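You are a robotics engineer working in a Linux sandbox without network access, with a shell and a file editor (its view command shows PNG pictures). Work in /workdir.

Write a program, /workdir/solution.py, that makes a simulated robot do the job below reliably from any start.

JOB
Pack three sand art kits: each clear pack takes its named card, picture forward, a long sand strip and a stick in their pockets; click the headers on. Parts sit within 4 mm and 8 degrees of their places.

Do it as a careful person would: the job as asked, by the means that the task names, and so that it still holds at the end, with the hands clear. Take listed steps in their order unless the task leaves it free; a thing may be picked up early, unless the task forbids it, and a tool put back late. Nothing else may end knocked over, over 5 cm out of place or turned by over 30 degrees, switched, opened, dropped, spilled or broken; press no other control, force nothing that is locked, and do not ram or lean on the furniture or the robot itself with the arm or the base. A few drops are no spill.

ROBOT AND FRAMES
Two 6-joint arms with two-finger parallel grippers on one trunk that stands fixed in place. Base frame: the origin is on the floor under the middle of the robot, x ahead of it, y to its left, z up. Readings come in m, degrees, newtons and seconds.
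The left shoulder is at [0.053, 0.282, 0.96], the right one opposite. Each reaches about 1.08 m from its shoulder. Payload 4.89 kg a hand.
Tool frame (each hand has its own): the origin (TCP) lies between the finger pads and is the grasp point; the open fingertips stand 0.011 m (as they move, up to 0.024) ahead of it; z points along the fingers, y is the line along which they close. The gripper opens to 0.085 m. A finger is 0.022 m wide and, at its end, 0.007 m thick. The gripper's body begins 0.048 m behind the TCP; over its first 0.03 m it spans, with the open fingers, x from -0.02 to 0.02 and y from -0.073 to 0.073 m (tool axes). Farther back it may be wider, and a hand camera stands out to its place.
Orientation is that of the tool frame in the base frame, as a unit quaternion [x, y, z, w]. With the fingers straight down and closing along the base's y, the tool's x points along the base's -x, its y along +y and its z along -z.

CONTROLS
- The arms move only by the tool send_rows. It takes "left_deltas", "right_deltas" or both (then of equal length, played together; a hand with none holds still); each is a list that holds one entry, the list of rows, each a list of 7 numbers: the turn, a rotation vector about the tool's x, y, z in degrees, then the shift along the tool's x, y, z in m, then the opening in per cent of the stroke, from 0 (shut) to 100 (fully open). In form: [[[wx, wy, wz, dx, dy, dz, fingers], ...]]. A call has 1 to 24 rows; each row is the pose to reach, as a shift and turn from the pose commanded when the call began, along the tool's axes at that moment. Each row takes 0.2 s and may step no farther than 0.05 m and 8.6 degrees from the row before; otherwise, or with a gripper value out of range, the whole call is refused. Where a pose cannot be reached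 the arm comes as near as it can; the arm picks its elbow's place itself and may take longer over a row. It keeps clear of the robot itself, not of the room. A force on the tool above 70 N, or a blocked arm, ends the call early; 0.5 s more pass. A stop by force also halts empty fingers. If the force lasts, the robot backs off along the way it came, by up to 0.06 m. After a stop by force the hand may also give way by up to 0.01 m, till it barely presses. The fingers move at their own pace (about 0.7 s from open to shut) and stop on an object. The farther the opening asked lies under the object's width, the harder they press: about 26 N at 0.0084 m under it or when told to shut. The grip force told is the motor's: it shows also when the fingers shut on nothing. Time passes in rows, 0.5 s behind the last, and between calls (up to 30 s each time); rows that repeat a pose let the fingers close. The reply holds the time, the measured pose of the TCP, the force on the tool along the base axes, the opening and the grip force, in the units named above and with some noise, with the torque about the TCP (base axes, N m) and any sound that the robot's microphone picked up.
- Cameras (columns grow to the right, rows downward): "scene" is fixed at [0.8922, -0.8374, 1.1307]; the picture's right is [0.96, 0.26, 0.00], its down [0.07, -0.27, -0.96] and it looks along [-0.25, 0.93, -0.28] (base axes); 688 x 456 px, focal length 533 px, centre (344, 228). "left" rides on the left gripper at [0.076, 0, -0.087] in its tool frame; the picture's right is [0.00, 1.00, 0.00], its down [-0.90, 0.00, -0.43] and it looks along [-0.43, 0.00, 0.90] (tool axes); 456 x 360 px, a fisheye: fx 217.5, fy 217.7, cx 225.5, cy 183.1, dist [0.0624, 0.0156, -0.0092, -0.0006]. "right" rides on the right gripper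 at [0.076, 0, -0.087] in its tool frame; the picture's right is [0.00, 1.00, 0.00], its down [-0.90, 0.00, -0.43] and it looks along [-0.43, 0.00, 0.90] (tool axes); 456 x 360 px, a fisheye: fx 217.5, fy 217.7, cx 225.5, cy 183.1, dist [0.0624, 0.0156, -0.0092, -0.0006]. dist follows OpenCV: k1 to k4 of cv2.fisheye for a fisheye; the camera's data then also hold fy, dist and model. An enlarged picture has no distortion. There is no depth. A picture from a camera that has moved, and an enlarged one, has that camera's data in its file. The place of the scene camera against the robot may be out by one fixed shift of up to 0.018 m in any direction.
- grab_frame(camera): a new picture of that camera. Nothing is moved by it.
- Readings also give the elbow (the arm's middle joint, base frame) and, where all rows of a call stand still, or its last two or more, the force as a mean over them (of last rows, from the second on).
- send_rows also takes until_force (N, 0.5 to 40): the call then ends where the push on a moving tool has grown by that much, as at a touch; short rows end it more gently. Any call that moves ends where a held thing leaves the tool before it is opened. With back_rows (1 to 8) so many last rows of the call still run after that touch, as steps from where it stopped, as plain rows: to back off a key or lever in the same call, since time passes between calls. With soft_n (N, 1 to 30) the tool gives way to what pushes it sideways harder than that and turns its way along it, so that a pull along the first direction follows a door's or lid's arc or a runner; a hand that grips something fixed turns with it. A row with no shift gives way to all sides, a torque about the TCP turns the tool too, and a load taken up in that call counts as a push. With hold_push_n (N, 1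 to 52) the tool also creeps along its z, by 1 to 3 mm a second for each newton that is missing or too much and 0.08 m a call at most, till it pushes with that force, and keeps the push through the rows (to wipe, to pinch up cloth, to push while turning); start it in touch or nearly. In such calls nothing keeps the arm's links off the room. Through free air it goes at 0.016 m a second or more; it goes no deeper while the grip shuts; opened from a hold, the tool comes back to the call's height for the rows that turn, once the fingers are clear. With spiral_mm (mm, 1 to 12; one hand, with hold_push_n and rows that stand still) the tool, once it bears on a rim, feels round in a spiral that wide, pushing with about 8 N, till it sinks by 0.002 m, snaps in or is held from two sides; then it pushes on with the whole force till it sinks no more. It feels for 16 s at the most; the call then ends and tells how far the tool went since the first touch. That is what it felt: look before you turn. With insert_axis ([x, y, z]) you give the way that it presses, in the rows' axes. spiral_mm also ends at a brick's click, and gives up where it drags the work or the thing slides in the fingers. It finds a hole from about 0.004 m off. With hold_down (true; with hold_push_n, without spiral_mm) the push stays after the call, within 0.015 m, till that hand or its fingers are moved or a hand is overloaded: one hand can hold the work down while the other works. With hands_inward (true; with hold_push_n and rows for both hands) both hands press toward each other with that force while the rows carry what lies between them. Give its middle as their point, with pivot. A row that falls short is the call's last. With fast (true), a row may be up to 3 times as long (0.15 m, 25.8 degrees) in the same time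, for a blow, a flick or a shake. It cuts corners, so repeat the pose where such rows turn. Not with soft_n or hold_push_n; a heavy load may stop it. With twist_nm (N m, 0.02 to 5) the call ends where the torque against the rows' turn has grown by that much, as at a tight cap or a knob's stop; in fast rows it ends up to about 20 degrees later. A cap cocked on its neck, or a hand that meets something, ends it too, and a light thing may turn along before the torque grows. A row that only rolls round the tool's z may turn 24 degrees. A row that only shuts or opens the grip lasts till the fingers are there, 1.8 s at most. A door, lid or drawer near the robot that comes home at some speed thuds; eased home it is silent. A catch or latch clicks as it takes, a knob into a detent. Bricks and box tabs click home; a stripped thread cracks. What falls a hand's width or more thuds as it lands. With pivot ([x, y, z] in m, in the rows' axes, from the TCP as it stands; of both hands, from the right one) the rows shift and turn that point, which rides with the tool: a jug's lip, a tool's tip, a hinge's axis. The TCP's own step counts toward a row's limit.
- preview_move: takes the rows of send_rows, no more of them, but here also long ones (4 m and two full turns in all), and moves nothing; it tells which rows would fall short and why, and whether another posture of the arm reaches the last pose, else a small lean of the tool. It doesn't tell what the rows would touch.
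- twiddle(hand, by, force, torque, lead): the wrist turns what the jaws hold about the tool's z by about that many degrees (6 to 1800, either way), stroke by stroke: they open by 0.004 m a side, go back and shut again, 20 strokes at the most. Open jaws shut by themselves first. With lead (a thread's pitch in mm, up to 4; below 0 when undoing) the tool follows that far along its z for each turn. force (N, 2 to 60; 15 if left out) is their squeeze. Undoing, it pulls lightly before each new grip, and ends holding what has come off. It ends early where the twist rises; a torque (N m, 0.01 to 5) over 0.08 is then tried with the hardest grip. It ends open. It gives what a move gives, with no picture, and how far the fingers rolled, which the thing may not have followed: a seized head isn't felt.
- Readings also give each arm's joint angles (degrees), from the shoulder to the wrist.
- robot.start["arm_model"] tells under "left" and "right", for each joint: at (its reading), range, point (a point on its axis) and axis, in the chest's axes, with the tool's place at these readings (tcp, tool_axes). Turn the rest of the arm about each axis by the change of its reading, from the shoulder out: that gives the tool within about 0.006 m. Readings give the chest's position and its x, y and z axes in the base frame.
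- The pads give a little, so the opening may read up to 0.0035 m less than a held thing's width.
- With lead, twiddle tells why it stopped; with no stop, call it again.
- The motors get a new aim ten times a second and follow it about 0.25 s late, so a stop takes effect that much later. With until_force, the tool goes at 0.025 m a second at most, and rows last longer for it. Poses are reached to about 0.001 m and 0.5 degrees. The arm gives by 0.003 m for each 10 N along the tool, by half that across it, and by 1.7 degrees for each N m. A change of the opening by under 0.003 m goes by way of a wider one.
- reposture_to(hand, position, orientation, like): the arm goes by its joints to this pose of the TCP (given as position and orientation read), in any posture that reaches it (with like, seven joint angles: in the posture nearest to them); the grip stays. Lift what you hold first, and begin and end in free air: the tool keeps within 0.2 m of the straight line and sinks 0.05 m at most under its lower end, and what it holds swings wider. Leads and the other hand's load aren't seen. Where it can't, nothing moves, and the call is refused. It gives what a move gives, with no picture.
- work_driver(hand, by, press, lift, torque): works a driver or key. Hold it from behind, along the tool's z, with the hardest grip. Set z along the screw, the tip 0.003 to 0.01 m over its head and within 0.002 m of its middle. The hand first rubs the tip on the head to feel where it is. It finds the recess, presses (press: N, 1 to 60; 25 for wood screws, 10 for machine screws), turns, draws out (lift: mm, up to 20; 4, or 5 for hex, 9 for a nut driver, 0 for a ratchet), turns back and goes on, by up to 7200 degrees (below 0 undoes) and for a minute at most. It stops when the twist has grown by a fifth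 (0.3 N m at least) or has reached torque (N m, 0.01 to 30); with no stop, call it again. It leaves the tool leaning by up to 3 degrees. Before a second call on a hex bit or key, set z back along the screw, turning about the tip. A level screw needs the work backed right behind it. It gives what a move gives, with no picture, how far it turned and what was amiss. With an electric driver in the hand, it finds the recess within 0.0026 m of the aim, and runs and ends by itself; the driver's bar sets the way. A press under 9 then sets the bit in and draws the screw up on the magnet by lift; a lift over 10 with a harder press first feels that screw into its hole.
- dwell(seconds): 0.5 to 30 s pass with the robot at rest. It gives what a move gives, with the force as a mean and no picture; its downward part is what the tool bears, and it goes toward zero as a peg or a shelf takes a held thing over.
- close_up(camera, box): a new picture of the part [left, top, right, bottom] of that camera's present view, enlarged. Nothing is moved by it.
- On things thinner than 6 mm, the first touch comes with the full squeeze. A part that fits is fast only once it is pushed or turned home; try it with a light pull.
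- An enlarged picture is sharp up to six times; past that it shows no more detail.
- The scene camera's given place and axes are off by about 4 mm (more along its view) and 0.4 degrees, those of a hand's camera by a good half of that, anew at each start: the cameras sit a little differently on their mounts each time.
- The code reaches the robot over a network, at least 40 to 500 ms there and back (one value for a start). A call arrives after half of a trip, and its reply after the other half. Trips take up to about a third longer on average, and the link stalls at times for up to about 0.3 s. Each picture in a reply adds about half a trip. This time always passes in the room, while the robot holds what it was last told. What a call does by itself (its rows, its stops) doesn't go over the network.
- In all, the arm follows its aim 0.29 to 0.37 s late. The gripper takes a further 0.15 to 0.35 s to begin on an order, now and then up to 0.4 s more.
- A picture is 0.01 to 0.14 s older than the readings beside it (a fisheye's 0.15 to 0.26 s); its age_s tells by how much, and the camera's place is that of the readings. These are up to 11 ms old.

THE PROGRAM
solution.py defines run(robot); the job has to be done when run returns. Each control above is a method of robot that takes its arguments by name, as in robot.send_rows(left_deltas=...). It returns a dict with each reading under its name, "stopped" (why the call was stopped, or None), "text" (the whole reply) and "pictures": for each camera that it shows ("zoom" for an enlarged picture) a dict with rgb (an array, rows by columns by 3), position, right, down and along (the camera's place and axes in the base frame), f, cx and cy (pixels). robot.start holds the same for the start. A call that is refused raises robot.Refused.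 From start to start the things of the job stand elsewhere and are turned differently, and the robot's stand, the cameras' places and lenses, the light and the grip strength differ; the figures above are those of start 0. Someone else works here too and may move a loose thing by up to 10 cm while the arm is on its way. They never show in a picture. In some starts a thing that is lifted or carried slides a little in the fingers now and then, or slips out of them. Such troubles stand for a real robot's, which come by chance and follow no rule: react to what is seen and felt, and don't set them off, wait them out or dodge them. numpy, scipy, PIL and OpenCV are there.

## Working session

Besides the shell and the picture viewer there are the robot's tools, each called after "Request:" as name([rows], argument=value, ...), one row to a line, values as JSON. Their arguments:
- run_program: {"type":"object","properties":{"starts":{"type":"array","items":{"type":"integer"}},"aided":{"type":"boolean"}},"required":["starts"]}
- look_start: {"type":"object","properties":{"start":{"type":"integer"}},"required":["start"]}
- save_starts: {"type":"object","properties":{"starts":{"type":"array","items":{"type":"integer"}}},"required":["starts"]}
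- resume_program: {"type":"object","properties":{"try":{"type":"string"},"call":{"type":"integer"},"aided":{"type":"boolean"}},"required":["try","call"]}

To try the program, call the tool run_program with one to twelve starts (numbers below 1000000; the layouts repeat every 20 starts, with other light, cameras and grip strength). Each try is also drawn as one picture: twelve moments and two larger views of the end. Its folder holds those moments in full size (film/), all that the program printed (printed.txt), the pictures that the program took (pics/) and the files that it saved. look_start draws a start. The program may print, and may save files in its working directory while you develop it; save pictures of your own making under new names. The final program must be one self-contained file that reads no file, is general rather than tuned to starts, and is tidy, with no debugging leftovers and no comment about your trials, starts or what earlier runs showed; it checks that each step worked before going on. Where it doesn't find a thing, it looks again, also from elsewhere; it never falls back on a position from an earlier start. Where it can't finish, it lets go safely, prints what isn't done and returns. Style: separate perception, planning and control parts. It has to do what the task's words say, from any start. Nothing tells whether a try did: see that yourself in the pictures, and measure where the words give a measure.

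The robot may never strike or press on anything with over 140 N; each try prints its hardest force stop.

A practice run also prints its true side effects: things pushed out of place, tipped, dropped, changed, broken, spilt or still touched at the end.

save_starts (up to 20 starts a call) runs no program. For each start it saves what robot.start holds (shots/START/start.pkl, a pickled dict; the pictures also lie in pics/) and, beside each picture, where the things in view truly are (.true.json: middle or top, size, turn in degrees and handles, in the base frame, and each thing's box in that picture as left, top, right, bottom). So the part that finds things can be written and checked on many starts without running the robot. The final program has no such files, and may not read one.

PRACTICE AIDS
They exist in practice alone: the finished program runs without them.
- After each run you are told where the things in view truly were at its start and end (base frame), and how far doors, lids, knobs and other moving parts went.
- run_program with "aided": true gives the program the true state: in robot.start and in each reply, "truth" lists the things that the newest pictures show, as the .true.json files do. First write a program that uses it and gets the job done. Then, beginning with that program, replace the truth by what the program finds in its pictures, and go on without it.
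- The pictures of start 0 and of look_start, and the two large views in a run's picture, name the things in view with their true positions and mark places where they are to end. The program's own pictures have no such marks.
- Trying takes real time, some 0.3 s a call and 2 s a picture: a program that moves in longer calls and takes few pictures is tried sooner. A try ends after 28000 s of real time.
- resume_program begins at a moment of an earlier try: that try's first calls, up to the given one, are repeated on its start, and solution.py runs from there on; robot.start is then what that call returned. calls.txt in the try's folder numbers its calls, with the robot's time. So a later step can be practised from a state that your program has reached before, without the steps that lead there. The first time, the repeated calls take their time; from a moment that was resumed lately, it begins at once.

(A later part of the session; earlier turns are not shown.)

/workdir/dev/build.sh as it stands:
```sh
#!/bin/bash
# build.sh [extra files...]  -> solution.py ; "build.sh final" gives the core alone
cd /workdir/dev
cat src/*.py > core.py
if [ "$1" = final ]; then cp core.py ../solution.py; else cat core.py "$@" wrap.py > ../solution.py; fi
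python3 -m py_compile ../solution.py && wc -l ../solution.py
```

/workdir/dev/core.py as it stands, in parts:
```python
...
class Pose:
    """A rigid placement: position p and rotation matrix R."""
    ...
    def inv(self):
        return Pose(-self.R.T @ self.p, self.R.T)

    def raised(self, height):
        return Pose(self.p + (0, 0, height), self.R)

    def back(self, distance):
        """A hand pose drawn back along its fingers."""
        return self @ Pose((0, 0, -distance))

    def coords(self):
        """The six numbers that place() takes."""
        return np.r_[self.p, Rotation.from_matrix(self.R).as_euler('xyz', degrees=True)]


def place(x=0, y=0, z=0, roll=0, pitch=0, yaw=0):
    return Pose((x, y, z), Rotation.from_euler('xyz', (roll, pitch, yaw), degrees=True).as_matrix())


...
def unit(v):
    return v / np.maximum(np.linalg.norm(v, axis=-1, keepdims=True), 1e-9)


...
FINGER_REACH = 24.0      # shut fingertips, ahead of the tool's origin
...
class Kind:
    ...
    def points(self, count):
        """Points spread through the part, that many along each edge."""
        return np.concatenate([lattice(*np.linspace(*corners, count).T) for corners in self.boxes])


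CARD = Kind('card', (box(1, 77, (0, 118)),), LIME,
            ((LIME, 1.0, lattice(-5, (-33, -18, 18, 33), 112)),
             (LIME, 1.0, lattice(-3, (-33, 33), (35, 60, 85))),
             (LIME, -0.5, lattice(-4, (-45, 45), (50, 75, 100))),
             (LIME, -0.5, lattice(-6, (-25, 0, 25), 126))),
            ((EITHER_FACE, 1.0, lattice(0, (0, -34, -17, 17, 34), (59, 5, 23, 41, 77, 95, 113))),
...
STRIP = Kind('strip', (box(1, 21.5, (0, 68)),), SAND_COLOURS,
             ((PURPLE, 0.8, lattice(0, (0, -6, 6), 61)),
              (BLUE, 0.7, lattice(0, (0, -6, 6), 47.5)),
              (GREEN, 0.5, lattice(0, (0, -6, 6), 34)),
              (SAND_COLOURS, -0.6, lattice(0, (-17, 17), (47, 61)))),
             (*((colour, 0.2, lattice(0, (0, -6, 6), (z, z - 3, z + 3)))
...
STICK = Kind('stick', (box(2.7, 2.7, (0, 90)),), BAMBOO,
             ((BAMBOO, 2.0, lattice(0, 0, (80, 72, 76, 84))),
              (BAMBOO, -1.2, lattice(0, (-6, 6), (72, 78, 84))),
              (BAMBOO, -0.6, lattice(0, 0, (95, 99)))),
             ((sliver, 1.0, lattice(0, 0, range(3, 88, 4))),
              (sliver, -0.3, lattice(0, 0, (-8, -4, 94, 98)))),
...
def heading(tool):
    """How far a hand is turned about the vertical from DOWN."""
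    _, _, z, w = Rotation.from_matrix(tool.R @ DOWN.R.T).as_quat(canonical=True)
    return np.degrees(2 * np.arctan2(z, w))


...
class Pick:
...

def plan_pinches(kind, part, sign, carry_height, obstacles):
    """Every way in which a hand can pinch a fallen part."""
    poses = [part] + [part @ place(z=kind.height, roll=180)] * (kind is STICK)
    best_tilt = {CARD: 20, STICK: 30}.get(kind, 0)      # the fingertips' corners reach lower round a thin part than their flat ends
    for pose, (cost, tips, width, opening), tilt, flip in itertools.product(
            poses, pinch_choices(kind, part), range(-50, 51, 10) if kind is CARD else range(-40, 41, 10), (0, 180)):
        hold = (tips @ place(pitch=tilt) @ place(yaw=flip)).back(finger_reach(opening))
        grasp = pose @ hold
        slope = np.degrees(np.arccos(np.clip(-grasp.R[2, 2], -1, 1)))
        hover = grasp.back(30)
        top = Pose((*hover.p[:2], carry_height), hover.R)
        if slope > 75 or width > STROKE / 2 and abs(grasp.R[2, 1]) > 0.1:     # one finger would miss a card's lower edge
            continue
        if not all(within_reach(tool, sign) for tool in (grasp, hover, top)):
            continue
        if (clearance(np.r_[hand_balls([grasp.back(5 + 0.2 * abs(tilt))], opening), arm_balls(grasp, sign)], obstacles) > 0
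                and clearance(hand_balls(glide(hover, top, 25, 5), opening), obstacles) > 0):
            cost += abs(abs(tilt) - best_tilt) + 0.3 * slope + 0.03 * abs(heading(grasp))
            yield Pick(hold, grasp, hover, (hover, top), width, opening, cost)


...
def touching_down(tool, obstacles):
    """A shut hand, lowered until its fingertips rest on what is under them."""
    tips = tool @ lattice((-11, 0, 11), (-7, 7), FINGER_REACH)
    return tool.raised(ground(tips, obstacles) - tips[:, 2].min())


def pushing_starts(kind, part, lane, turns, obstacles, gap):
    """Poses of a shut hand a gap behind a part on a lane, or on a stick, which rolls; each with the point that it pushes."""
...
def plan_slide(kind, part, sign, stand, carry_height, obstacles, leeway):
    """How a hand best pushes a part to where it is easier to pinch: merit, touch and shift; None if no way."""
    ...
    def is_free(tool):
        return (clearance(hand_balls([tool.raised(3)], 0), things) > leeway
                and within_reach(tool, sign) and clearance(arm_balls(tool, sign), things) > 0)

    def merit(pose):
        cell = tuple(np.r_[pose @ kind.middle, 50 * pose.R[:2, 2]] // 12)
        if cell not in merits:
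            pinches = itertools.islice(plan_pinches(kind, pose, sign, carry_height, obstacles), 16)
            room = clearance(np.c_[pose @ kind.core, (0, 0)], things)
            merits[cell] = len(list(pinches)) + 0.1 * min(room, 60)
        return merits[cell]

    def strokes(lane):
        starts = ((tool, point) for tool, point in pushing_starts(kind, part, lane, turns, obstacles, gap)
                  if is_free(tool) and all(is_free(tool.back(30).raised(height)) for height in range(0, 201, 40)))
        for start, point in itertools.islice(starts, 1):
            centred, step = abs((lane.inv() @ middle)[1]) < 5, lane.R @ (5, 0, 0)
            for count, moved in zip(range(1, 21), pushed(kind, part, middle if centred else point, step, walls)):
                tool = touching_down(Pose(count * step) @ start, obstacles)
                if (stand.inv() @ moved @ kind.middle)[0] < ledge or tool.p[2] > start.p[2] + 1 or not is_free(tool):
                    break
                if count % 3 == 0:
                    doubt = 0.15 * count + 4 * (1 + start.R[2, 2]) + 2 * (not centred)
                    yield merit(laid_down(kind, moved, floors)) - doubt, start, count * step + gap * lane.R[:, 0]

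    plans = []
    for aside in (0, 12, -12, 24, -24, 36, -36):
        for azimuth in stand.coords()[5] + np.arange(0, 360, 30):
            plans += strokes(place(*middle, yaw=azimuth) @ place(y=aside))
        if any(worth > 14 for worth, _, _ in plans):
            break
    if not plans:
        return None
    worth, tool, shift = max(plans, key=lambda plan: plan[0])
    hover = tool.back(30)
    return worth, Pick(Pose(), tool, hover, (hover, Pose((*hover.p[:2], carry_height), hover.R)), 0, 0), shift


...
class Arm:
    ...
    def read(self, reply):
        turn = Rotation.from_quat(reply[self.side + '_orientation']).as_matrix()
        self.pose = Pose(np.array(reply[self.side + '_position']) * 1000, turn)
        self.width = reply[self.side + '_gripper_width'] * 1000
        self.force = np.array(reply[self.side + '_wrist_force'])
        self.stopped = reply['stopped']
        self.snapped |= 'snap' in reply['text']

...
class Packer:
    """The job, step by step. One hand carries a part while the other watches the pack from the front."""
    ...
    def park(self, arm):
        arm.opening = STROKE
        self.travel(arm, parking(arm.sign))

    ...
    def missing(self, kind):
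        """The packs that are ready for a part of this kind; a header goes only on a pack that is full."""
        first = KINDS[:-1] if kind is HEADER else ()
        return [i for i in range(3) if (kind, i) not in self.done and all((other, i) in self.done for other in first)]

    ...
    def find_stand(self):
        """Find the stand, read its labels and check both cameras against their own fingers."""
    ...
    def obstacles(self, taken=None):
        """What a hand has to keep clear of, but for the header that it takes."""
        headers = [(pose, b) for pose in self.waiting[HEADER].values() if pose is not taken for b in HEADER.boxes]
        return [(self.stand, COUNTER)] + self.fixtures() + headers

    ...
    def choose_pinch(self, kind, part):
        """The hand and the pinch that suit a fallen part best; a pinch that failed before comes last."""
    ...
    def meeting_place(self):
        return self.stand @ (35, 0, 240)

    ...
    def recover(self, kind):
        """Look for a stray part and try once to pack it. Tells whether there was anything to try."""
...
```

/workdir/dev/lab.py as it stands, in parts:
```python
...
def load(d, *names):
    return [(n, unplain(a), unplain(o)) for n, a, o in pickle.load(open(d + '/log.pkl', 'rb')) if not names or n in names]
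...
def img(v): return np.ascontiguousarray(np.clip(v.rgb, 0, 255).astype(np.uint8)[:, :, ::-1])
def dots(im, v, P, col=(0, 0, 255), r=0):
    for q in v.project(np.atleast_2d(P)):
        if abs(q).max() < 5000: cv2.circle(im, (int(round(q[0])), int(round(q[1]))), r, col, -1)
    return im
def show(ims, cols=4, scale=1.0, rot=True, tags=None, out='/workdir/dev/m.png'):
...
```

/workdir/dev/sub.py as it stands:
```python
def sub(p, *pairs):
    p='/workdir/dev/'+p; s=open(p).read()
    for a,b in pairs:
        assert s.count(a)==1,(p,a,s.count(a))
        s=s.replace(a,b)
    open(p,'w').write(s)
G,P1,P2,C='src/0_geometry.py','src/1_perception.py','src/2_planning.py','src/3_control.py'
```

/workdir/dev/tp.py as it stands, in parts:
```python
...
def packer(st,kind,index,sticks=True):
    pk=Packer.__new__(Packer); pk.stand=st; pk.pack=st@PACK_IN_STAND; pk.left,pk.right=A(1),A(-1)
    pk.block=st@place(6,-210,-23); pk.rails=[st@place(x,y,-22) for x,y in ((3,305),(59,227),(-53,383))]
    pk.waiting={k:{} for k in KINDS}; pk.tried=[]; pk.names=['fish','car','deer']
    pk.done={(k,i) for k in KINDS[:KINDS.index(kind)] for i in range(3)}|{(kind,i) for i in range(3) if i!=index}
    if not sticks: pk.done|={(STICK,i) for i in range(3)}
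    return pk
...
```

```bash
cd /workdir/dev; cat ts.py | head -50; cat rep3.sh; sed -n '/^class Kind/,$p' src/0_geometry.py
```

```text
exec(open('lab.py').read())
XY={0:(756,115),1:(706,115),2:(706,15),3:(656,-35),4:(806,15),5:(806,-85),6:(706,115),7:(806,65),8:(756,15),9:(656,-35),10:(706,65),11:(706,15),12:(756,-35),13:(756,-85),14:(756,15),15:(806,-35),16:(856,15),17:(706,115),18:(806,65),19:(706,65)}
import time
def score(vs,pose): return sum(w*v.share(t,pose@p).mean() for v in vs for t,w,p in STAND_PROBES)/(2*len(vs))
for d in runs(*sys.argv[1:]):
    raw=[(a,o) for n,a,o in pickle.load(open(d+'/log.pkl','rb')) if n=='spot_stand']
    for a,o in raw:
        vs=unplain(a)[0]; x,y=XY[startno(d)%20]; t=time.time(); r=spot_stand(vs); t=time.time()-t
        old=unplain(o)
        print(d[-12:], 'old',old and np.round(old[0].coords()[[0,1,2,5]]-(x+3,y,787,0)).astype(int).tolist(),'new',[(np.round(q.coords()[[0,1,2,5]]-(x+3,y,787,0)).astype(int).tolist(),round(float(score(vs,q)),2)) for q in r[:2]], 'next', r and round(float(max(score(vs,r[0]@place(y=s)) for s in(-97,97))),2), round(t,1))
#!/bin/bash
cd /workdir/runs
for d in $1*; do python3 - $d <<'P'
import sys,re
d=sys.argv[1]; L=open(d+'/said.txt').read().split('\n'); out=[]; seen=set()
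for l in L:
    l=re.sub(r' +',' ',l); w=l.split()
    if 'INJECTED' in l: out.append('\n  drop')
    elif 'AFTER DROP' in l: out.append(w[3]+w[4])
    elif 'TRUTH' in l:
        for t in re.findall(r"\('([^']*)', (\[[^\]]*\]), ([-\d.]+), (\d+)",l):
            if t not in seen: seen.add(t); out.append(f'-> {t[1]} y{float(t[2]):.0f} t{t[3]}')
    elif 'SEARCH' in l: out.append('S'+(re.search(r'\[[^\]]*\]',l).group(0) if '[' in l else 'None'))
    elif 'PINCH PLAN' in l: out.append('P'+w[3][0]+(w[4] if w[3]!='None' else ''))
    elif ' take ' in l and 'False' in l: out.append('miss')
    elif 'NOT HELD' in l and out and out[-1]!='\n  drop': out.append('nh')
    elif 'WIPE' in l: out.append('wipe')
    elif 'NO SLIDE' in l: out.append('noslide')
    elif 'IDENTIFY' in l: out.append('id'+w[2])
    elif 'HAND OVER' in l: out.append('HO' if 'True' in l else 'HOfail')
    elif ' short ' in l and out[-1:]!=['short'] and out[-1:]!=['\n  drop']: out.append('short')
    elif 'PUT BACK' in l: out.append('putback')
    elif 'PUSHED' in l: out.append('pushed')
    elif 'NOT SURE' in l: out+=['ns']*(out[-1:]!=['ns'])
    elif ' sure ' in l: out.append('ok')
    elif 'RESULT' in l: out.append(w[3].upper())
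print(d[-3:],' '.join(out).replace(', ',','),open(d+'/printed.txt').read()[-300:])
P
done
class Kind:
    """A sort of part. Its frame lies in the middle of its foot: x through it, y along it, z up."""
    name: str
    boxes: tuple        # its shape
    colour: object
    probes: tuple       # (colour test, weight, points) that mark it out in a picture
    marks: tuple        # the same for a part that has fallen
    clear: float        # how well these marks fit in a sure find
    rest: float         # its pitch when it lies on the counter
    foot: float         # height of its foot over the counter while it waits
    play: tuple         # how far its waiting pose may differ from a rough find
    thickness: float    # between the finger pads
    bite: float         # how far below its top the fingertips hold it
    pocket: tuple       # where its foot ends up, in the frame of a pack

    @property
    def height(self):
        return max(b[1, 2] for b in self.boxes)

    @property
    def middle(self):
        return np.array((0, 0, self.height / 2))

    @property
    def core(self):
        """The ends of the middle stretch of its axis."""
        return lattice(0, 0, (0.3 * self.height, 0.7 * self.height))

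    def points(self, count):
        """Points spread through the part, that many along each edge."""
        return np.concatenate([lattice(*np.linspace(*corners, count).T) for corners in self.boxes])


CARD = Kind('card', (box(1, 77, (0, 118)),), LIME,
            ((LIME, 1.0, lattice(-5, (-33, -18, 18, 33), 112)),
             (LIME, 1.0, lattice(-3, (-33, 33), (35, 60, 85))),
             (LIME, -0.5, lattice(-4, (-45, 45), (50, 75, 100))),
             (LIME, -0.5, lattice(-6, (-25, 0, 25), 126))),
            ((EITHER_FACE, 1.0, lattice(0, (0, -34, -17, 17, 34), (59, 5, 23, 41, 77, 95, 113))),
             (EITHER_FACE, -0.5, lattice(0, (-44, 44), range(5, 114, 18))),
             (EITHER_FACE, -0.5, lattice(0, range(-34, 35, 17), (-6, 124)))),
            clear=0.72, rest=90, foot=5, play=(8, 6, 1.5, 1, 5, 12), thickness=1, bite=20, pocket=(5.4, 0, -121))
STRIP = Kind('strip', (box(1, 21.5, (0, 68)),), SAND_COLOURS,
             ((PURPLE, 0.8, lattice(0, (0, -6, 6), 61)),
              (BLUE, 0.7, lattice(0, (0, -6, 6), 47.5)),
              (GREEN, 0.5, lattice(0, (0, -6, 6), 34)),
              (SAND_COLOURS, -0.6, lattice(0, (-17, 17), (47, 61)))),
             (*((colour, 0.2, lattice(0, (0, -6, 6), (z, z - 3, z + 3)))
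                for colour, z in ((GREEN, 34), (PURPLE, 61), (BLUE, 47.5), (YELLOW, 20.5), (PINK, 7))),
              (SAND_COLOURS, -0.5, lattice(0, (-14, 14), range(7, 62, 9)))),
             clear=0.56, rest=90, foot=4, play=(6, 6, 1.5, 1, 2, 3), thickness=6, bite=18, pocket=(-2.7, 18.9, -71))
STRIP_PILLOWS = box(5.2, 18, (1, 67))
STICK = Kind('stick', (box(2.7, 2.7, (0, 90)),), BAMBOO,
             ((BAMBOO, 2.0, lattice(0, 0, (80, 72, 76, 84))),
              (BAMBOO, -1.2, lattice(0, (-6, 6), (72, 78, 84))),
              (BAMBOO, -0.6, lattice(0, 0, (95, 99)))),
             ((sliver, 1.0, lattice(0, 0, range(3, 88, 4))),
              (sliver, -0.3, lattice(0, 0, (-8, -4, 94, 98)))),
             clear=0.8, rest=90, foot=4, play=(6, 6, 0, 5, 5, 0), thickness=3, bite=20, pocket=(-2.7, -26.8, -93))
HEADER = Kind('header', (box(24, 91, (0, 10)), box(3, 80, (10, 42))), HEADER_COLOURS,
              ((RED, 1.0, lattice(0, (18, -18, -35, 35), 38)),
               (HEADER_COLOURS, 1.0, lattice((-9, 9), (-40, -20, 0, 20, 40), 6)),
               (HEADER_COLOURS, -0.5, lattice(0, (-54, 54), (0, 40))),
               (HEADER_COLOURS, -0.5, lattice((-21, 21), (-38, 0, 38), 0))),
              ((HEADER_COLOURS, 0.2, lattice(0, range(-36, 37, 12), (14, 21, 28))),
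               (RED, 0.3, lattice(0, range(-39, 40, 13), 41)),
               (RED, 0.1, lattice(0, (-39, 39), (20, 30, 36))),
               (HEADER_COLOURS, 0.4, lattice((-11, 11), (-44, -30, 0, 30, 44), (1, 9))),
               (HEADER_COLOURS, -0.1, lattice((-12, 12), (-49, 49), (0, 10))),
               (HEADER_COLOURS, -0.1, lattice((-16, 16), (-44, 0, 44), (-3, 13))),
               (HEADER_COLOURS, -0.1, lattice((-4, 4), (-42, 0, 42), 46))),
              clear=0.74, rest=108, foot=0, play=(10, 16, 1.5, 0, 0, 14), thickness=3, bite=21, pocket=(0, 0, -8))

KINDS = (CARD, STRIP, STICK, HEADER)

# The stand. Its frame lies on its top face, under the middle pack; x points away from the labels.
PITCH = 97.0
PACK_OFFSETS = (PITCH, 0.0, -PITCH)
STAND_HEIGHT = 27.0
COUNTER = box(3000, 3000, (-127, -STAND_HEIGHT))
STAND = box((-29, 33), 318, (-STAND_HEIGHT, 0))
LANE = -38.5            # parts are carried with their backs this far in front of the packs' middle
LANE_END = 131.0        # and come onto that lane here, short of the gaps at the stand's ends
LEDGE = -96.0           # no part is slid further out than this towards the counter's front edge
LABELS = tuple(b + (0, y, 0) for y in PACK_OFFSETS
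               for b in (box((-26.2, -8.2), 60, 0), box((-28.9, -28.9), 60, (-21.8, -3.8))))
LABEL_MARGIN = box((-31, -24), 318, (-6, 2))      # round the thin line of wood between the upper and the lower labels
BETWEEN_LABELS = [side * y for side in (1, -1) for y in (40, 48, 57, 138, 152)]
ON_LABELS = [y + dy for y in PACK_OFFSETS for dy in (-23, 0, 23)]
STAND_PROBES = ((WOOD, 0.2, lattice(-17, (48, 40, 57), 0)),
                (WOOD, 0.8, lattice(-17, BETWEEN_LABELS, 0)),
                (WOOD, 1.0, lattice(-29, BETWEEN_LABELS, -13)),
                (WOOD, -1.0, lattice(-17, ON_LABELS, 0)),
                (WOOD, -1.0, lattice(-29, ON_LABELS, -13)))

# The block that holds strips and sticks. Its frame lies at the foot of the middle strip.
BLOCK = box(160, (-60, 26), (-4, 18))
ROW_OF_STICKS = box(135, (-48, -40), (0, 92))

# The card rack: a rail in the frame of the card that stands in it, the board in that of the middle card.
RAIL = box(24, 72, (-5, 17))
BOARD = box(142, 248, (-5, 0))

# A pack. Its frame lies in the middle of its rim's top face; it leans in the stand's slot.
PACK_IN_STAND = place(-3.4, 0, 104.8, pitch=-2)
PACK_PLAY = 4.8         # how far its rim can rock back from there
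PACK_ROCK_RADIUS = 116.0
RIM = box(18.4, 86, (-10, 0))
PACKS = box(22, 282, (-126, 0))
BACK_BOARD = box((7.2, 9.2), 84, (-126, 0))

# How much ink (0 to 9) each cell of a coarse grid holds, on the stand's labels and on the cards.
LABEL_PRINTS = {
    'fish': '113543525452514311004611828432937400004842822283927400002400525552504200',
    'car': '111455215414654111002801117716529000002902267856675000000466261154216100',
    'deer': '164515543555346551290468531753164291290568421742166750176516664565442161'}
CARD_PRINTS = {
    'fish': '00000000000021001457651036657770411555405435955564344384467684000146843024637552',
    'car': '00004200000495100005487101634664274515605649332055664700363406300363366322265784',
    'deer': '00000033001000121550000095500000774554564155386300354643003546430026286312795456'}
```

```bash
cd /workdir/dev; cat > t3.py <<'E'
from lab import *
L=load('/workdir/runs/047_start123','measure_fallen')
ims=[]
for n,a,o in [L[1],L[2],L[5]]:
    for v in a[0]:
        im=img(v); dots(im,v,o@a[1].points(2),r=2); ims.append(im)
show(ims,3,0.6)
E
python3 t3.py; ./rep3.sh 045 2>/dev/null | cut -c1-220 | head -70
```

```text
560 
  drop ok 
  drop ok 
  drop ok 
  drop strip0 -> [-40,-165,-12] y-123 t77 S[-41,-164,-12] Pr17 miss S[-41,-164,-11] Pr27 nh miss S[-44,-169,-18] wipe SNone S[-43,-171,-24] Pr4 miss S[-44,-171,-24] Pr30 miss LOST -> [-45,-170,-24] y-97 t90 
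  drop strip1 -> [-52,-78,-10] y-90 t62 S[-51,-79,-10] Pl8 HO ok RECOVERED 
  drop strip2 -> [65,-166,-1] y90 t121 S[65,-168,-2] Pr33 HO ok RECOVERED 
  drop stick0 -> [-52,82,-26] y-176 t90 S[-52,82,-22] Pl24 nh miss S[-52,79,-22] PN wipe S[-68,79,-23] Pl24 nh miss S[-76,68,-27] Pl11 HO ok RECOVERED 
  drop stick1 -> [-68,-105,-26] y145 t90 S[-68,-107,-27] Pr11 HO ok RECOVERED 
  drop stick2 -> [133,-215,-26] y146 t90 S[133,-216,-26] Pr18 HO ok RECOVERED 
  drop header0 -> [-222,36,-779] y20 t108 
  drop header1 -> [-43,-73,-7] y-90 t61 STANDING S[-42,-74,-7] Pl11 short nh SNone SNone LOST -> [-347,-30,-779] y141 t108 
  drop header2 -> [99,-363,-6] y95 t0 STANDING ok RECOVERED 
563 
  drop ok 
  drop ok 
  drop ok 
  drop strip0 -> [-69,-87,-24] y153 t90 S[-69,-85,-25] Pr6 HO ok RECOVERED 
  drop strip1 -> [-56,-50,-11] y-90 t65 S[-55,-49,-11] Pr8 HO ok RECOVERED 
  drop strip2 -> [-81,-113,-24] y48 t90 S[-82,-111,-24] Pr1 HO ok RECOVERED 
  drop stick0 -> [-52,-255,22] y-90 t3 -> [24,-311,-26] y58 t90 S[24,-309,-32] Pr10 miss S[23,-310,-26] Pr10 HO ok RECOVERED 
  drop stick1 -> [162,-282,-24] y-100 t88 S[161,-281,-24] Pr23 HO ok RECOVERED 
  drop stick2 -> [-15,-175,0] y160 t88 -> [-4,-28,57] y70 t175 S[-15,-175,1] Pr11 HO ok RECOVERED 
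  drop header0 -> [-50,63,-6] y89 t0 STANDING ok RECOVERED short 
  drop header1 -> [-54,-29,-6] y89 t0 STANDING ok RECOVERED 
  drop header2 -> [138,-213,-18] y69 t103 S[138,-212,-17] Pr6 HO ok RECOVERED 
564 
  drop ok 
  drop ok 
  drop ok 
  drop strip0 -> [-338,-99,-783] y-83 t90 
  drop strip1 -> [-487,-15,-783] y-152 t90 
  drop strip2 -> [77,-132,-23] y-179 t90 S[76,-130,-24] Pr29 HO ok RECOVERED 
  drop stick0 -> [-52,137,-25] y-26 t90 S[-52,137,-26] Pl11 HO ok RECOVERED 
  drop stick1 -> [-26,-129,16] y-91 t21 S[-26,-129,15] Pr12 HO ok RECOVERED 
  drop stick2 -> [9,-328,-25] y131 t90 S[8,-329,-25] Pr10 HO ok RECOVERED 
  drop header0 -> [20,-326,-14] y53 t89 S[20,-326,-14] Pr2 HO ok RECOVERED 
  drop header1 -> [-204,-347,-778] y-175 t108 
  drop header2 -> [-532,-227,-778] y124 t108 
567 short 
  drop ok 
  drop ok 
  drop ok 
  drop strip0 -> [-45,-165,-16] y-116 t90 S[-44,-166,-16] Pr14 HO ok RECOVERED 
  drop strip1 -> [-78,16,-24] y-120 t90 S[-77,16,-24] Pl1 HO ok RECOVERED 
  drop strip2 -> [-65,-40,-24] y-77 t90 S[-60,-39,-24] Pl0 HO ok RECOVERED short 
  drop stick0 -> [-61,6,-26] y179 t90 S[-61,6,-25] wipe S[-84,7,-25] Pl12 HO ok RECOVERED 
  drop stick1 -> [20,-164,-26] y85 t90 S[22,-164,-27] PN wipe short S[49,-158,-26] Pr35 HO ok RECOVERED 
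  drop stick2 -> [-2,-224,-2] y-108 t90 S[-2,-223,-3] Pr10 HO ok RECOVERED 
  drop header0 -> [-96,47,-19] y-111 t108 S[-97,47,-19] Pl7 HO ok RECOVERED 
  drop header1 -> [-58,1,-6] y-90 t0 STANDING ok RECOVERED 
  drop header2 -> [13,-415,-19] y167 t108 S[13,-414,-19] Pr6 HO ok RECOVERED 
570 
  drop ok 
  drop ok 
  drop ok 
  drop strip0 -> [-481,-86,-738] y-98 t90 
  drop strip1 -> [-87,-47,-24] y-102 t90 S[-86,-47,-25] Pl0 HO ok RECOVERED short 
  drop strip2 -> [165,-274,-784] y69 t90 
  drop stick0 -> [-53,50,-10] y-78 t69 S[-56,49,-12] Pl16 miss S[-56,48,-12] Pl19 HO ok RECOVERED 
  drop stick1 -> [-76,-57,-26] y133 t90 S[-76,-57,-26] Pr10 HO ok RECOVERED 
  drop stick2 -> [-11,-142,0] y-106 t90 S[-9,-142,0] Pr9 HO ok RECOVERED 
  drop header0 -> [17,-392,-6] y55 t0 STANDING ok RECOVERED 
  drop header1 -> [123,-282,-6] y76 t0 STANDING ok RECOVERED 
  drop header2 -> [-52,-129,-6] y91 t0 STANDING short ok RECOVERED 
573 
  drop ok 
  drop ok 
  drop ok 
  drop strip0 -> [-56,-210,11] y-90 t5 STANDING ok RECOVERED 
```

View /workdir/dev/m.png

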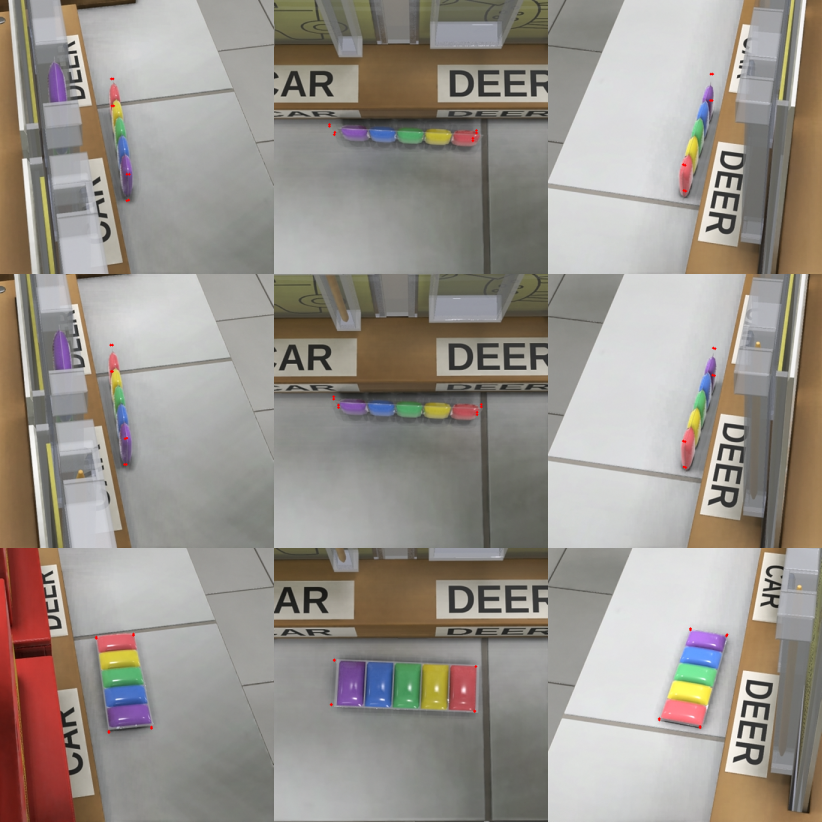

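```bash
cd /workdir/dev; head -c 1500 dslide.py; for f in exp5 exp6 exp7 exp8 exp9; do echo "--- $f"; grep -n -E "wipe|drag|^#" $f.py | cut -c1-170 | head -8; done; for v in 2 3 4 5; do echo v$v; grep -n -i -E '"""(.*drag|.*slide|.*on top)' src_v$v/2_planning.py src_v$v/3_control.py | cut -c1-200; done; ./rep3.sh 045 2>/dev/null | cut -c1-330 | grep -E "^5|LOST"
```

```text
exec(open('/workdir/dev/tp.py').read().split("if __name__")[0])
src=open('/workdir/dev/src/2_planning.py').read(); a=src.index('def plan_slide'); b=src.index('def showing_poses')
t=src[a:b].replace("                break\n","                WHY.append(f'{azimuth-stand.coords()[5]:.0f}:{count}'+'o'*bool(outward)+'c'*bool(gap(moved, cores) == 0)+'u'*bool(tool.p[2] > before.p[2] + 1)+'f'*(not is_free(tool))); break\n")
exec(t)
for f in ('card,header','strip,stick'):
  for n,name,p,R,sp,sR in pickle.load(open(f'/workdir/dev/poses_{f}.pkl','rb')):
    if n not in sys.argv[1:]: continue
    kind=globals()[name.upper()]; part=Pose(p,R); pk=packer(Pose(sp,sR),kind,2,kind is not STRIP)
    for sign in (1,-1):
        WHY=[]; s=plan_slide(kind,part,sign,pk.stand,pk.meeting_place()[2],pk.obstacles())
        print(n,name,sp[:2].round(),(pk.stand.inv()@part@kind.middle).round(),sign,len(list(plan_pinches(kind,part,sign,pk.meeting_place()[2],pk.obstacles()))),' '.join(WHY),s and (round(s[0]),s[2][:2].round()))
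--- exp5
--- exp6
--- exp7
--- exp8
--- exp9
v2
src_v2/2_planning.py:242:    """Poses of a shut hand that can slide a part along a heading: behind a stick if possible, or else on top."""
src_v2/2_planning.py:251:    """How a hand best slides a hemmed-in part to where it can be pinched: merit, touch and shift; None if no way."""
src_v2/3_control.py:485:        """Slide a fallen part to a freer place with the shut fingertips. Tells whether there was a way to try."""
v3
src_v3/3_control.py:496:        """Slide a fallen part to a freer place with the shut fingertips. Tells whether there was a way to try."""
v4
src_v4/2_planning.py:314:    """A lying part after one of its points was moved a little: it slides and turns in the easiest way."""
src_v4/3_control.py:496:        """Slide a fallen part to a freer place with the shut fingertips. Tells whether there was a way to try."""
v5
src_v5/2_planning.py:314:    """A lying part after one of its points was moved a little: it slides and turns in the easiest way."""
src_v5/3_control.py:496:        """Slide a fallen part to a freer place with the shut fingertips. Tells whether there was a way to try."""
560 
  drop strip0 -> [-40,-165,-12] y-123 t77 S[-41,-164,-12] Pr17 miss S[-41,-164,-11] Pr27 nh miss S[-44,-169,-18] wipe SNone S[-43,-171,-24] Pr4 miss S[-44,-171,-24] Pr30 miss LOST -> [-45,-170,-24] y-97 t90 
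  drop header1 -> [-43,-73,-7] y-90 t61 STANDING S[-42,-74,-7] Pl11 short nh SNone SNone LOST -> [-347,-30,-779] y141 t108 
563 
564 
567 short 
570 
573 
  drop stick0 -> [-26,-321,-26] y25 t90 S[-27,-319,-24] Pr11 miss S[-27,-320,-21] Pr11 miss S[-26,-321,-25] wipe S[-33,-328,-24] Pr11 nh miss S[-36,-327,-24] Pr11 nh miss short S[-36,-328,-24] wipe LOST -> [-29,-322,-26] y-155 t90 
  drop header2 -> [92,-389,-6] y66 t0 STANDING nh header2 SNone S[-6,57,120] S[-2,30,109] PN noslide SNone LOST -> [-324,-121,-779] y84 t108 
576 
  drop strip0 -> [-43,-103,-16] y85 t90 S[-44,-103,-15] PN wipe S[-30,-99,-18] PN noslide LOST -> [-31,-97,-16] y179 t90 
  drop strip1 -> [-63,-70,-16] y98 t90 S[-63,-72,-19] PN S[-63,-70,-19] PN S[-64,-73,-16] PN S[-62,-72,-19] PN S[-63,-70,-19] PN S[-62,-72,-19] PN LOST -> [-63,-70,-16] y96 t90 
  drop stick2 -> [9,-306,-26] y-56 t90 S[8,-307,-27] PN wipe S[24,-334,-26] PN wipe S[25,-330,-26] PN wipe S[26,-330,-27] PN wipe S[23,-330,-26] PN wipe S[24,-329,-27] PN wipe LOST -> [25,-329,-26] y-82 t90 
577 
  drop stick0 -> [-36,-76,-26] y2 t90 S[-36,-76,-22] PN noslide LOST grep: exp9.py: No such file or directory
```

```bash
cd /workdir/dev; cat sub.py; python3 - <<'E'
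exec(open('sub.py').read())
sub(P2,
('''def plan_pinches(kind, part, sign, carry_height, obstacles):
    """Every way in which a hand can pinch a fallen part."""
    poses = [part] + [part @ place(z=kind.height, roll=180)] * (kind is STICK)
''','''def on_edge(kind, part):
    """Whether a part is a strip that has come to stand on its long edge."""
    return kind is STRIP and abs(part.R[2, 1]) > 0.85


def plan_pinches(kind, part, sign, carry_height, obstacles):
    """Every way in which a hand can pinch a fallen part."""
    poses = [part] + [part @ place(z=kind.height, roll=180)] * (kind is STICK)
    if on_edge(kind, part):     # it tips into line with the pads of a leaning hand
        poses += [part @ place(yaw=lean) for lean in (14, -14, 28, -28)]
'''),
('''    def merit(pose):
''','''    def can_land(tool):
        return is_free(tool) and all(is_free(tool.back(30).raised(height)) for height in range(0, 201, 40))

    def merit(pose):
'''),
('''        starts = ((tool, point) for tool, point in pushing_starts(kind, part, lane, turns, obstacles, gap)
                  if is_free(tool) and all(is_free(tool.back(30).raised(height)) for height in range(0, 201, 40)))
''','''        starts = ((tool, point) for tool, point in pushing_starts(kind, part, lane, turns, obstacles, gap) if can_land(tool))
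'''),
('''    plans = []
    for aside in (0, 12, -12, 24, -24, 36, -36):
        for azimuth in stand.coords()[5] + np.arange(0, 360, 30):
            plans += strokes(place(*middle, yaw=azimuth) @ place(y=aside))
        if any(worth > 14 for worth, _, _ in plans):
            break
''','''    def topples():
        for turn, side in itertools.product(turns, (30, -30)):
            start, shift = Pose(middle + (0, 0, 10), turn.R).back(FINGER_REACH), side * unit(part.R[:, 0] * (1, 1, 0))
            if ((stand.inv() @ (middle + shift / 2))[0] > ledge and can_land(start.raised(7))
                    and is_free(touching_down(Pose(shift) @ start, floors))):
                yield 15 - start.R[2, 2], start, shift

    plans = list(itertools.islice(topples(), 1)) if on_edge(kind, part) else []
    for aside in (0, 12, -12, 24, -24, 36, -36):
        if any(worth > 14 for worth, _, _ in plans):
            break
        for azimuth in stand.coords()[5] + np.arange(0, 360, 30):
            plans += strokes(place(*middle, yaw=azimuth) @ place(y=aside))
'''))
E
cat tp.py | head -30; grep -n "" ../runs/047_start123/calls.txt | awk 'NR<4'; grep -E " (49[5-9]|50[0-9])\b" ../runs/047_start123/calls.txt | cut -c1-100 | head -20; ls ../runs/045_start576; grep -n -E "AFTER DROP|RESULT" ../runs/045_start576/said.txt | head
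```

```text
def sub(p, *pairs):
    p='/workdir/dev/'+p; s=open(p).read()
    for a,b in pairs:
        assert s.count(a)==1,(p,a,s.count(a))
        s=s.replace(a,b)
    open(p,'w').write(s)
G,P1,P2,C='src/0_geometry.py','src/1_perception.py','src/2_planning.py','src/3_control.py'
exec(open('/workdir/dev/lab.py').read())
import time
class A:
    def __init__(s,sign): s.sign=sign
def packer(st,kind,index,sticks=True):
    pk=Packer.__new__(Packer); pk.stand=st; pk.pack=st@PACK_IN_STAND; pk.left,pk.right=A(1),A(-1)
    pk.block=st@place(6,-210,-23); pk.rails=[st@place(x,y,-22) for x,y in ((3,305),(59,227),(-53,383))]
    pk.waiting={k:{} for k in KINDS}; pk.tried=[]; pk.names=['fish','car','deer']
    pk.done={(k,i) for k in KINDS[:KINDS.index(kind)] for i in range(3)}|{(kind,i) for i in range(3) if i!=index}
    if not sticks: pk.done|={(STICK,i) for i in range(3)}
    return pk
if __name__=='__main__':
  for n,name,p,R,sp,sR in pickle.load(open(f'/workdir/dev/poses_{sys.argv[1]}.pkl','rb')):
    kind=globals()[name.upper()]; part=Pose(p,R); pk=packer(Pose(sp,sR),kind,2,kind is not STRIP); t=time.time()
    direct=None
    if kind in (STRIP,HEADER) and part.R[2,2]>0.75:
        pk.waiting[kind]={0:part}; direct=pk.choose(kind,2)[1]; pk.waiting[kind]={}
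    arm,pick=pk.choose_pinch(kind,part); txt=''
    if not pick and not direct:
        for sign in (1,-1):
            s=plan_slide(kind,part,sign,pk.stand,pk.meeting_place()[2],pk.obstacles(),0.5)
            txt+=' | '+(f'{s[0]:.0f} {s[2][:2].round()} lean {np.degrees(np.arccos(-s[1].grasp.R[2,2])):.0f} head {heading(s[1].grasp):.0f}' if s else 'none')
    if txt or name=="card": print(n,name,(pk.stand.inv()@part@kind.middle).round().astype(int).tolist(),Rotation.from_matrix(R).as_euler('ZYZ',degrees=True).round().astype(int).tolist(),'direct' if direct else '',(arm.sign,round(pick.cost)) if pick else '',txt,round(time.time()-t,1))
1:1 2.0 s send_rows
2:2 2.2 s grab_frame
3:3 2.5 s grab_frame
251 495.2 s send_rows
252 497.2 s send_rows
253 499.3 s send_rows
254 499.5 s close_up
255 503.6 s send_rows
256 506.9 s send_rows
257 507.0 s grab_frame
258 507.4 s close_up
259 507.8 s close_up
260 508.3 s close_up
calls.txt
film
film.png
log.pkl
pics
printed.txt
said.txt
solution.py
37:152 AFTER DROP card 2 [-50, 398, 95]
51:195 AFTER DROP strip 0 [-49, -223, 199]
67:332 RESULT strip LOST wall 348
80:378 AFTER DROP strip 1 [-35, -128, 202]
119:761 RESULT strip LOST wall 798
132:804 AFTER DROP strip 2 [19, -224, 203]
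149:954 RESULT strip recovered wall 995
159:985 AFTER DROP stick 0 [-54, -269, 66]
162:1001 RESULT stick standing
170:1041 RESULT stick recovered wall 1073
```

```bash
cd /workdir/dev; cat > t4.py <<'E'
exec(open('/workdir/dev/tp.py').read().split("if __name__")[0])
for sx,sy in ((659,-35),(859,15)):
  for x,y,yaw in ((-32,-50,90),(-39,-54,87),(-45,100,95),(-52,-140,80),(-58,0,98),(-63,-70,98),(-63,60,30),(-75,0,90),(40,0,90),(0,-170,0)):
    st=place(sx,sy,787); pk=packer(st,STRIP,2,False); t=time.time()
    part=st@Pose((x,y,-16),Rotation.from_euler('ZYZ',(yaw,90,90),degrees=True).as_matrix())@Pose(-STRIP.middle)
    arm,pick=pk.choose_pinch(STRIP,part); txt=''
    for sign in (1,-1):
        s=plan_slide(STRIP,part,sign,pk.stand,pk.meeting_place()[2],pk.obstacles(),0.5)
        txt+=' | '+(f'{s[0]:.1f} {s[2][:2].round()} lean {np.degrees(np.arccos(-s[1].grasp.R[2,2])):.0f} head {heading(s[1].grasp):.0f}' if s else 'none')
    print(sx,x,y,yaw,(arm.sign,round(pick.cost),pick.grasp.R[:,2].round(2)) if pick else '',txt,round(time.time()-t,1))
E
python3 t4.py
cat > exp13.py <<'E'
def run(robot):
    P = Packer(robot); P.find_stand(); st = P.stand
    P.block = st @ place(3, -210, -23); P.rails = [st @ place(x, y, -22) for x, y in ((0, 305), (56, 227), (-56, 383))]
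    P.done = {(CARD, i) for i in range(3)} | DONE
    P.lost_at[STRIP] = st @ (-50, -60, 0)
    for _ in range(10):
        if not (P.missing(STRIP) and P.recover(STRIP)): break
    P.park(P.left); P.park(P.right)
DONE = {(STRIP, 0), (STRIP, 1)}
E
./build.sh spy.py exp13.py; grep -E " (37[0-9]|38[0-9])\b" ../runs/045_start576/calls.txt | head
```

```text
659 -32 -50 90   | 16.0 [-30.   0.] lean 5 head 0 | 16.0 [-30.   0.] lean 5 head 0 0.5
659 -39 -54 87   | 16.0 [-30.   2.] lean 5 head 0 | 16.0 [-30.   2.] lean 5 head 0 0.5
659 -45 100 95 (1, 11, array([ 0.47,  0.04, -0.88]))  | 16.0 [-30.  -3.] lean 0 head 0 | 16.0 [-30.  -3.] lean 0 head 0 0.6
659 -52 -140 80 (-1, 7, array([ 0.24, -0.04, -0.97]))  | 16.0 [-30.   5.] lean 0 head 0 | 16.0 [-30.   5.] lean 0 head 0 0.6
659 -58 0 98 (-1, 7, array([ 0.24,  0.03, -0.97]))  | 16.0 [-30.  -4.] lean 0 head 0 | 16.0 [-30.  -4.] lean 0 head 0 0.6
659 -63 -70 98 (-1, 7, array([ 0.24,  0.03, -0.97]))  | 16.0 [-30.  -4.] lean 0 head 0 | 16.0 [-30.  -4.] lean 0 head 0 0.6
659 -63 60 30 (1, 1, array([ 0., -0., -1.]))  | 16.0 [-15.  26.] lean 0 head 0 | 16.0 [-15.  26.] lean 0 head 0 0.6
659 -75 0 90 (-1, 7, array([ 0.24,  0.  , -0.97]))  | 16.0 [-30.   0.] lean 0 head 0 | 16.0 [-30.   0.] lean 0 head 0 0.6
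659 40 0 90   | 16.0 [30. -0.] lean 0 head 180 | 16.0 [30. -0.] lean 0 head 180 0.4
659 0 -170 0   | none | none 3.6
859 -32 -50 90   | 16.0 [-30.   0.] lean 12 head 0 | 16.0 [-30.   0.] lean 5 head 0 0.4
859 -39 -54 87   | 16.0 [-30.   2.] lean 12 head 0 | 16.0 [-30.   2.] lean 5 head 0 0.4
859 -45 100 95 (1, 11, array([ 0.47,  0.04, -0.88]))  | 16.0 [-30.  -3.] lean 0 head 0 | 15.9 [-30.  -3.] lean 22 head -90 0.5
859 -52 -140 80 (-1, 7, array([ 0.24, -0.04, -0.97]))  | 15.9 [-30.   5.] lean 22 head -90 | 16.0 [-30.   5.] lean 0 head 0 0.5
859 -58 0 98 (-1, 7, array([ 0.24,  0.03, -0.97]))  | 16.0 [-30.  -4.] lean 5 head 0 | 16.0 [-30.  -4.] lean 5 head 0 0.6
859 -63 -70 98 (-1, 7, array([ 0.24,  0.03, -0.97]))  | 16.0 [-30.  -4.] lean 12 head -90 | 16.0 [-30.  -4.] lean 0 head 0 0.6
859 -63 60 30 (1, 1, array([ 0., -0., -1.]))  | 16.0 [-15.  26.] lean 0 head 0 | 16.0 [-15.  26.] lean 12 head -90 0.6
859 -75 0 90 (-1, 7, array([ 0.24,  0.  , -0.97]))  | 16.0 [-30.   0.] lean 0 head 0 | 16.0 [-30.   0.] lean 5 head 0 0.6
859 40 0 90   | none | none 1.6
859 0 -170 0   | none | none 2.3
1948 ../solution.py
175 371.4 s send_rows
176 373.1 s send_rows
177 374.7 s send_rows
178 375.9 s dwell
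179 377.2 s dwell
180 378.4 s dwell
181 382.9 s send_rows
182 383.1 s grab_frame
183 385.5 s send_rows
184 385.7 s grab_frame
```

Request:
resume_program(try="047_start123", call=256)

```text
start 123: the program ran to its end; ended at 664 s after 72 calls; force stops 0; side effects: none; picture: runs/048_start123/film.png
truly, at the start (base frame, m): fish card middle [0.659, 0.27, 0.824], turned -90.0 degrees; car card middle [0.715, 0.192, 0.824], turned -90.0 degrees; deer card middle [0.603, 0.348, 0.824], turned -90.0 degrees; long sand strip middle [0.602, -0.245, 0.798], turned -90.0 degrees; long bamboo stick middle [0.604, -0.289, 0.809], turned -90.0 degrees; long sand strip middle [0.662, -0.245, 0.798], turned -90.0 degrees; long bamboo stick middle [0.664, -0.289, 0.809], turned -90.0 degrees; long sand strip middle [0.722, -0.245, 0.798], turned -90.0 degrees; long bamboo stick middle [0.724, -0.289, 0.809], turned -90.0 degrees; red header middle [0.796, -0.26, 0.781], turned 87.0 degrees; red header middle [0.653, -0.442, 0.781], turned 102.0 degrees; red header middle [0.781, -0.374, 0.781], turned 91.0 degrees; clear triple pack middle [0.656, -0.035, 0.829], turned -90.0 degrees; green mat middle [0.898, -0.364, 0.761]
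truly, at the end (base frame, m): fish card middle [0.66, 0.062, 0.83], turned -90.0 degrees; car card middle [0.66, -0.035, 0.83], turned -90.0 degrees; deer card middle [0.66, -0.132, 0.83], turned -90.0 degrees; long sand strip middle [0.651, 0.081, 0.855], turned -90.0 degrees; long bamboo stick middle [0.604, -0.289, 0.809], turned -90.0 degrees; long sand strip middle [0.651, -0.112, 0.855], turned 90.0 degrees; long bamboo stick middle [0.664, -0.289, 0.809], turned -90.0 degrees; long sand strip middle [0.651, -0.016, 0.855], turned 88.0 degrees; long bamboo stick middle [0.724, -0.289, 0.809], turned -90.0 degrees; red header middle [0.796, -0.26, 0.781], turned 87.0 degrees; red header middle [0.653, -0.442, 0.781], turned 102.0 degrees; red header middle [0.781, -0.374, 0.781], turned 91.0 degrees; bottle middle [0.67, 0.561, 0.778], turned 180.0 degrees; bottle middle [0.76, 0.551, 0.778], turned -90.0 degrees
```

```bash
cd /workdir; sed -E 's/ +/ /g' runs/048_start123/said.txt | grep -v -E "sink|lined|grip |choose|strays" | cut -c1-130; cd dev; sed -i 's/^DONE = .*/DONE = {(STRIP, 2)}/' exp13.py; ./build.sh spy.py drops.py
```

```text
535 survey header 0 {0: [781.0, -375.0, 1.0], 1: [652.0, -442.0, 12.0], 2: [796.0, -261.0, -3.0]}
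574 SEARCH strip [-39, -54, -11] [86.8 90. 90. ]
574 PINCH PLAN right 15 6 [ 605.4 -110. 796.5 -152. 0. -93.2]
592 ! right [ 603. -110. 799.2] 19.3 stopped in row 18 (right hand): the force on the tool changed by as much as was asked; the co
595 take right True off [-0. 0.2 -1.2] 6.1 [-0.3 0.4 3.1]
616 take left True off [-0.4 -1. -1.2] 6.0 [-1.5 -0.7 -0.3]
625 HAND OVER True
656 sure strip 2
2017 ../solution.py
```

```bash
cd /workdir/dev; sed -i 's/> 4800/> 2400/' drops.py; ./build.sh spy.py drops.py
```

```text
2017 ../solution.py
```

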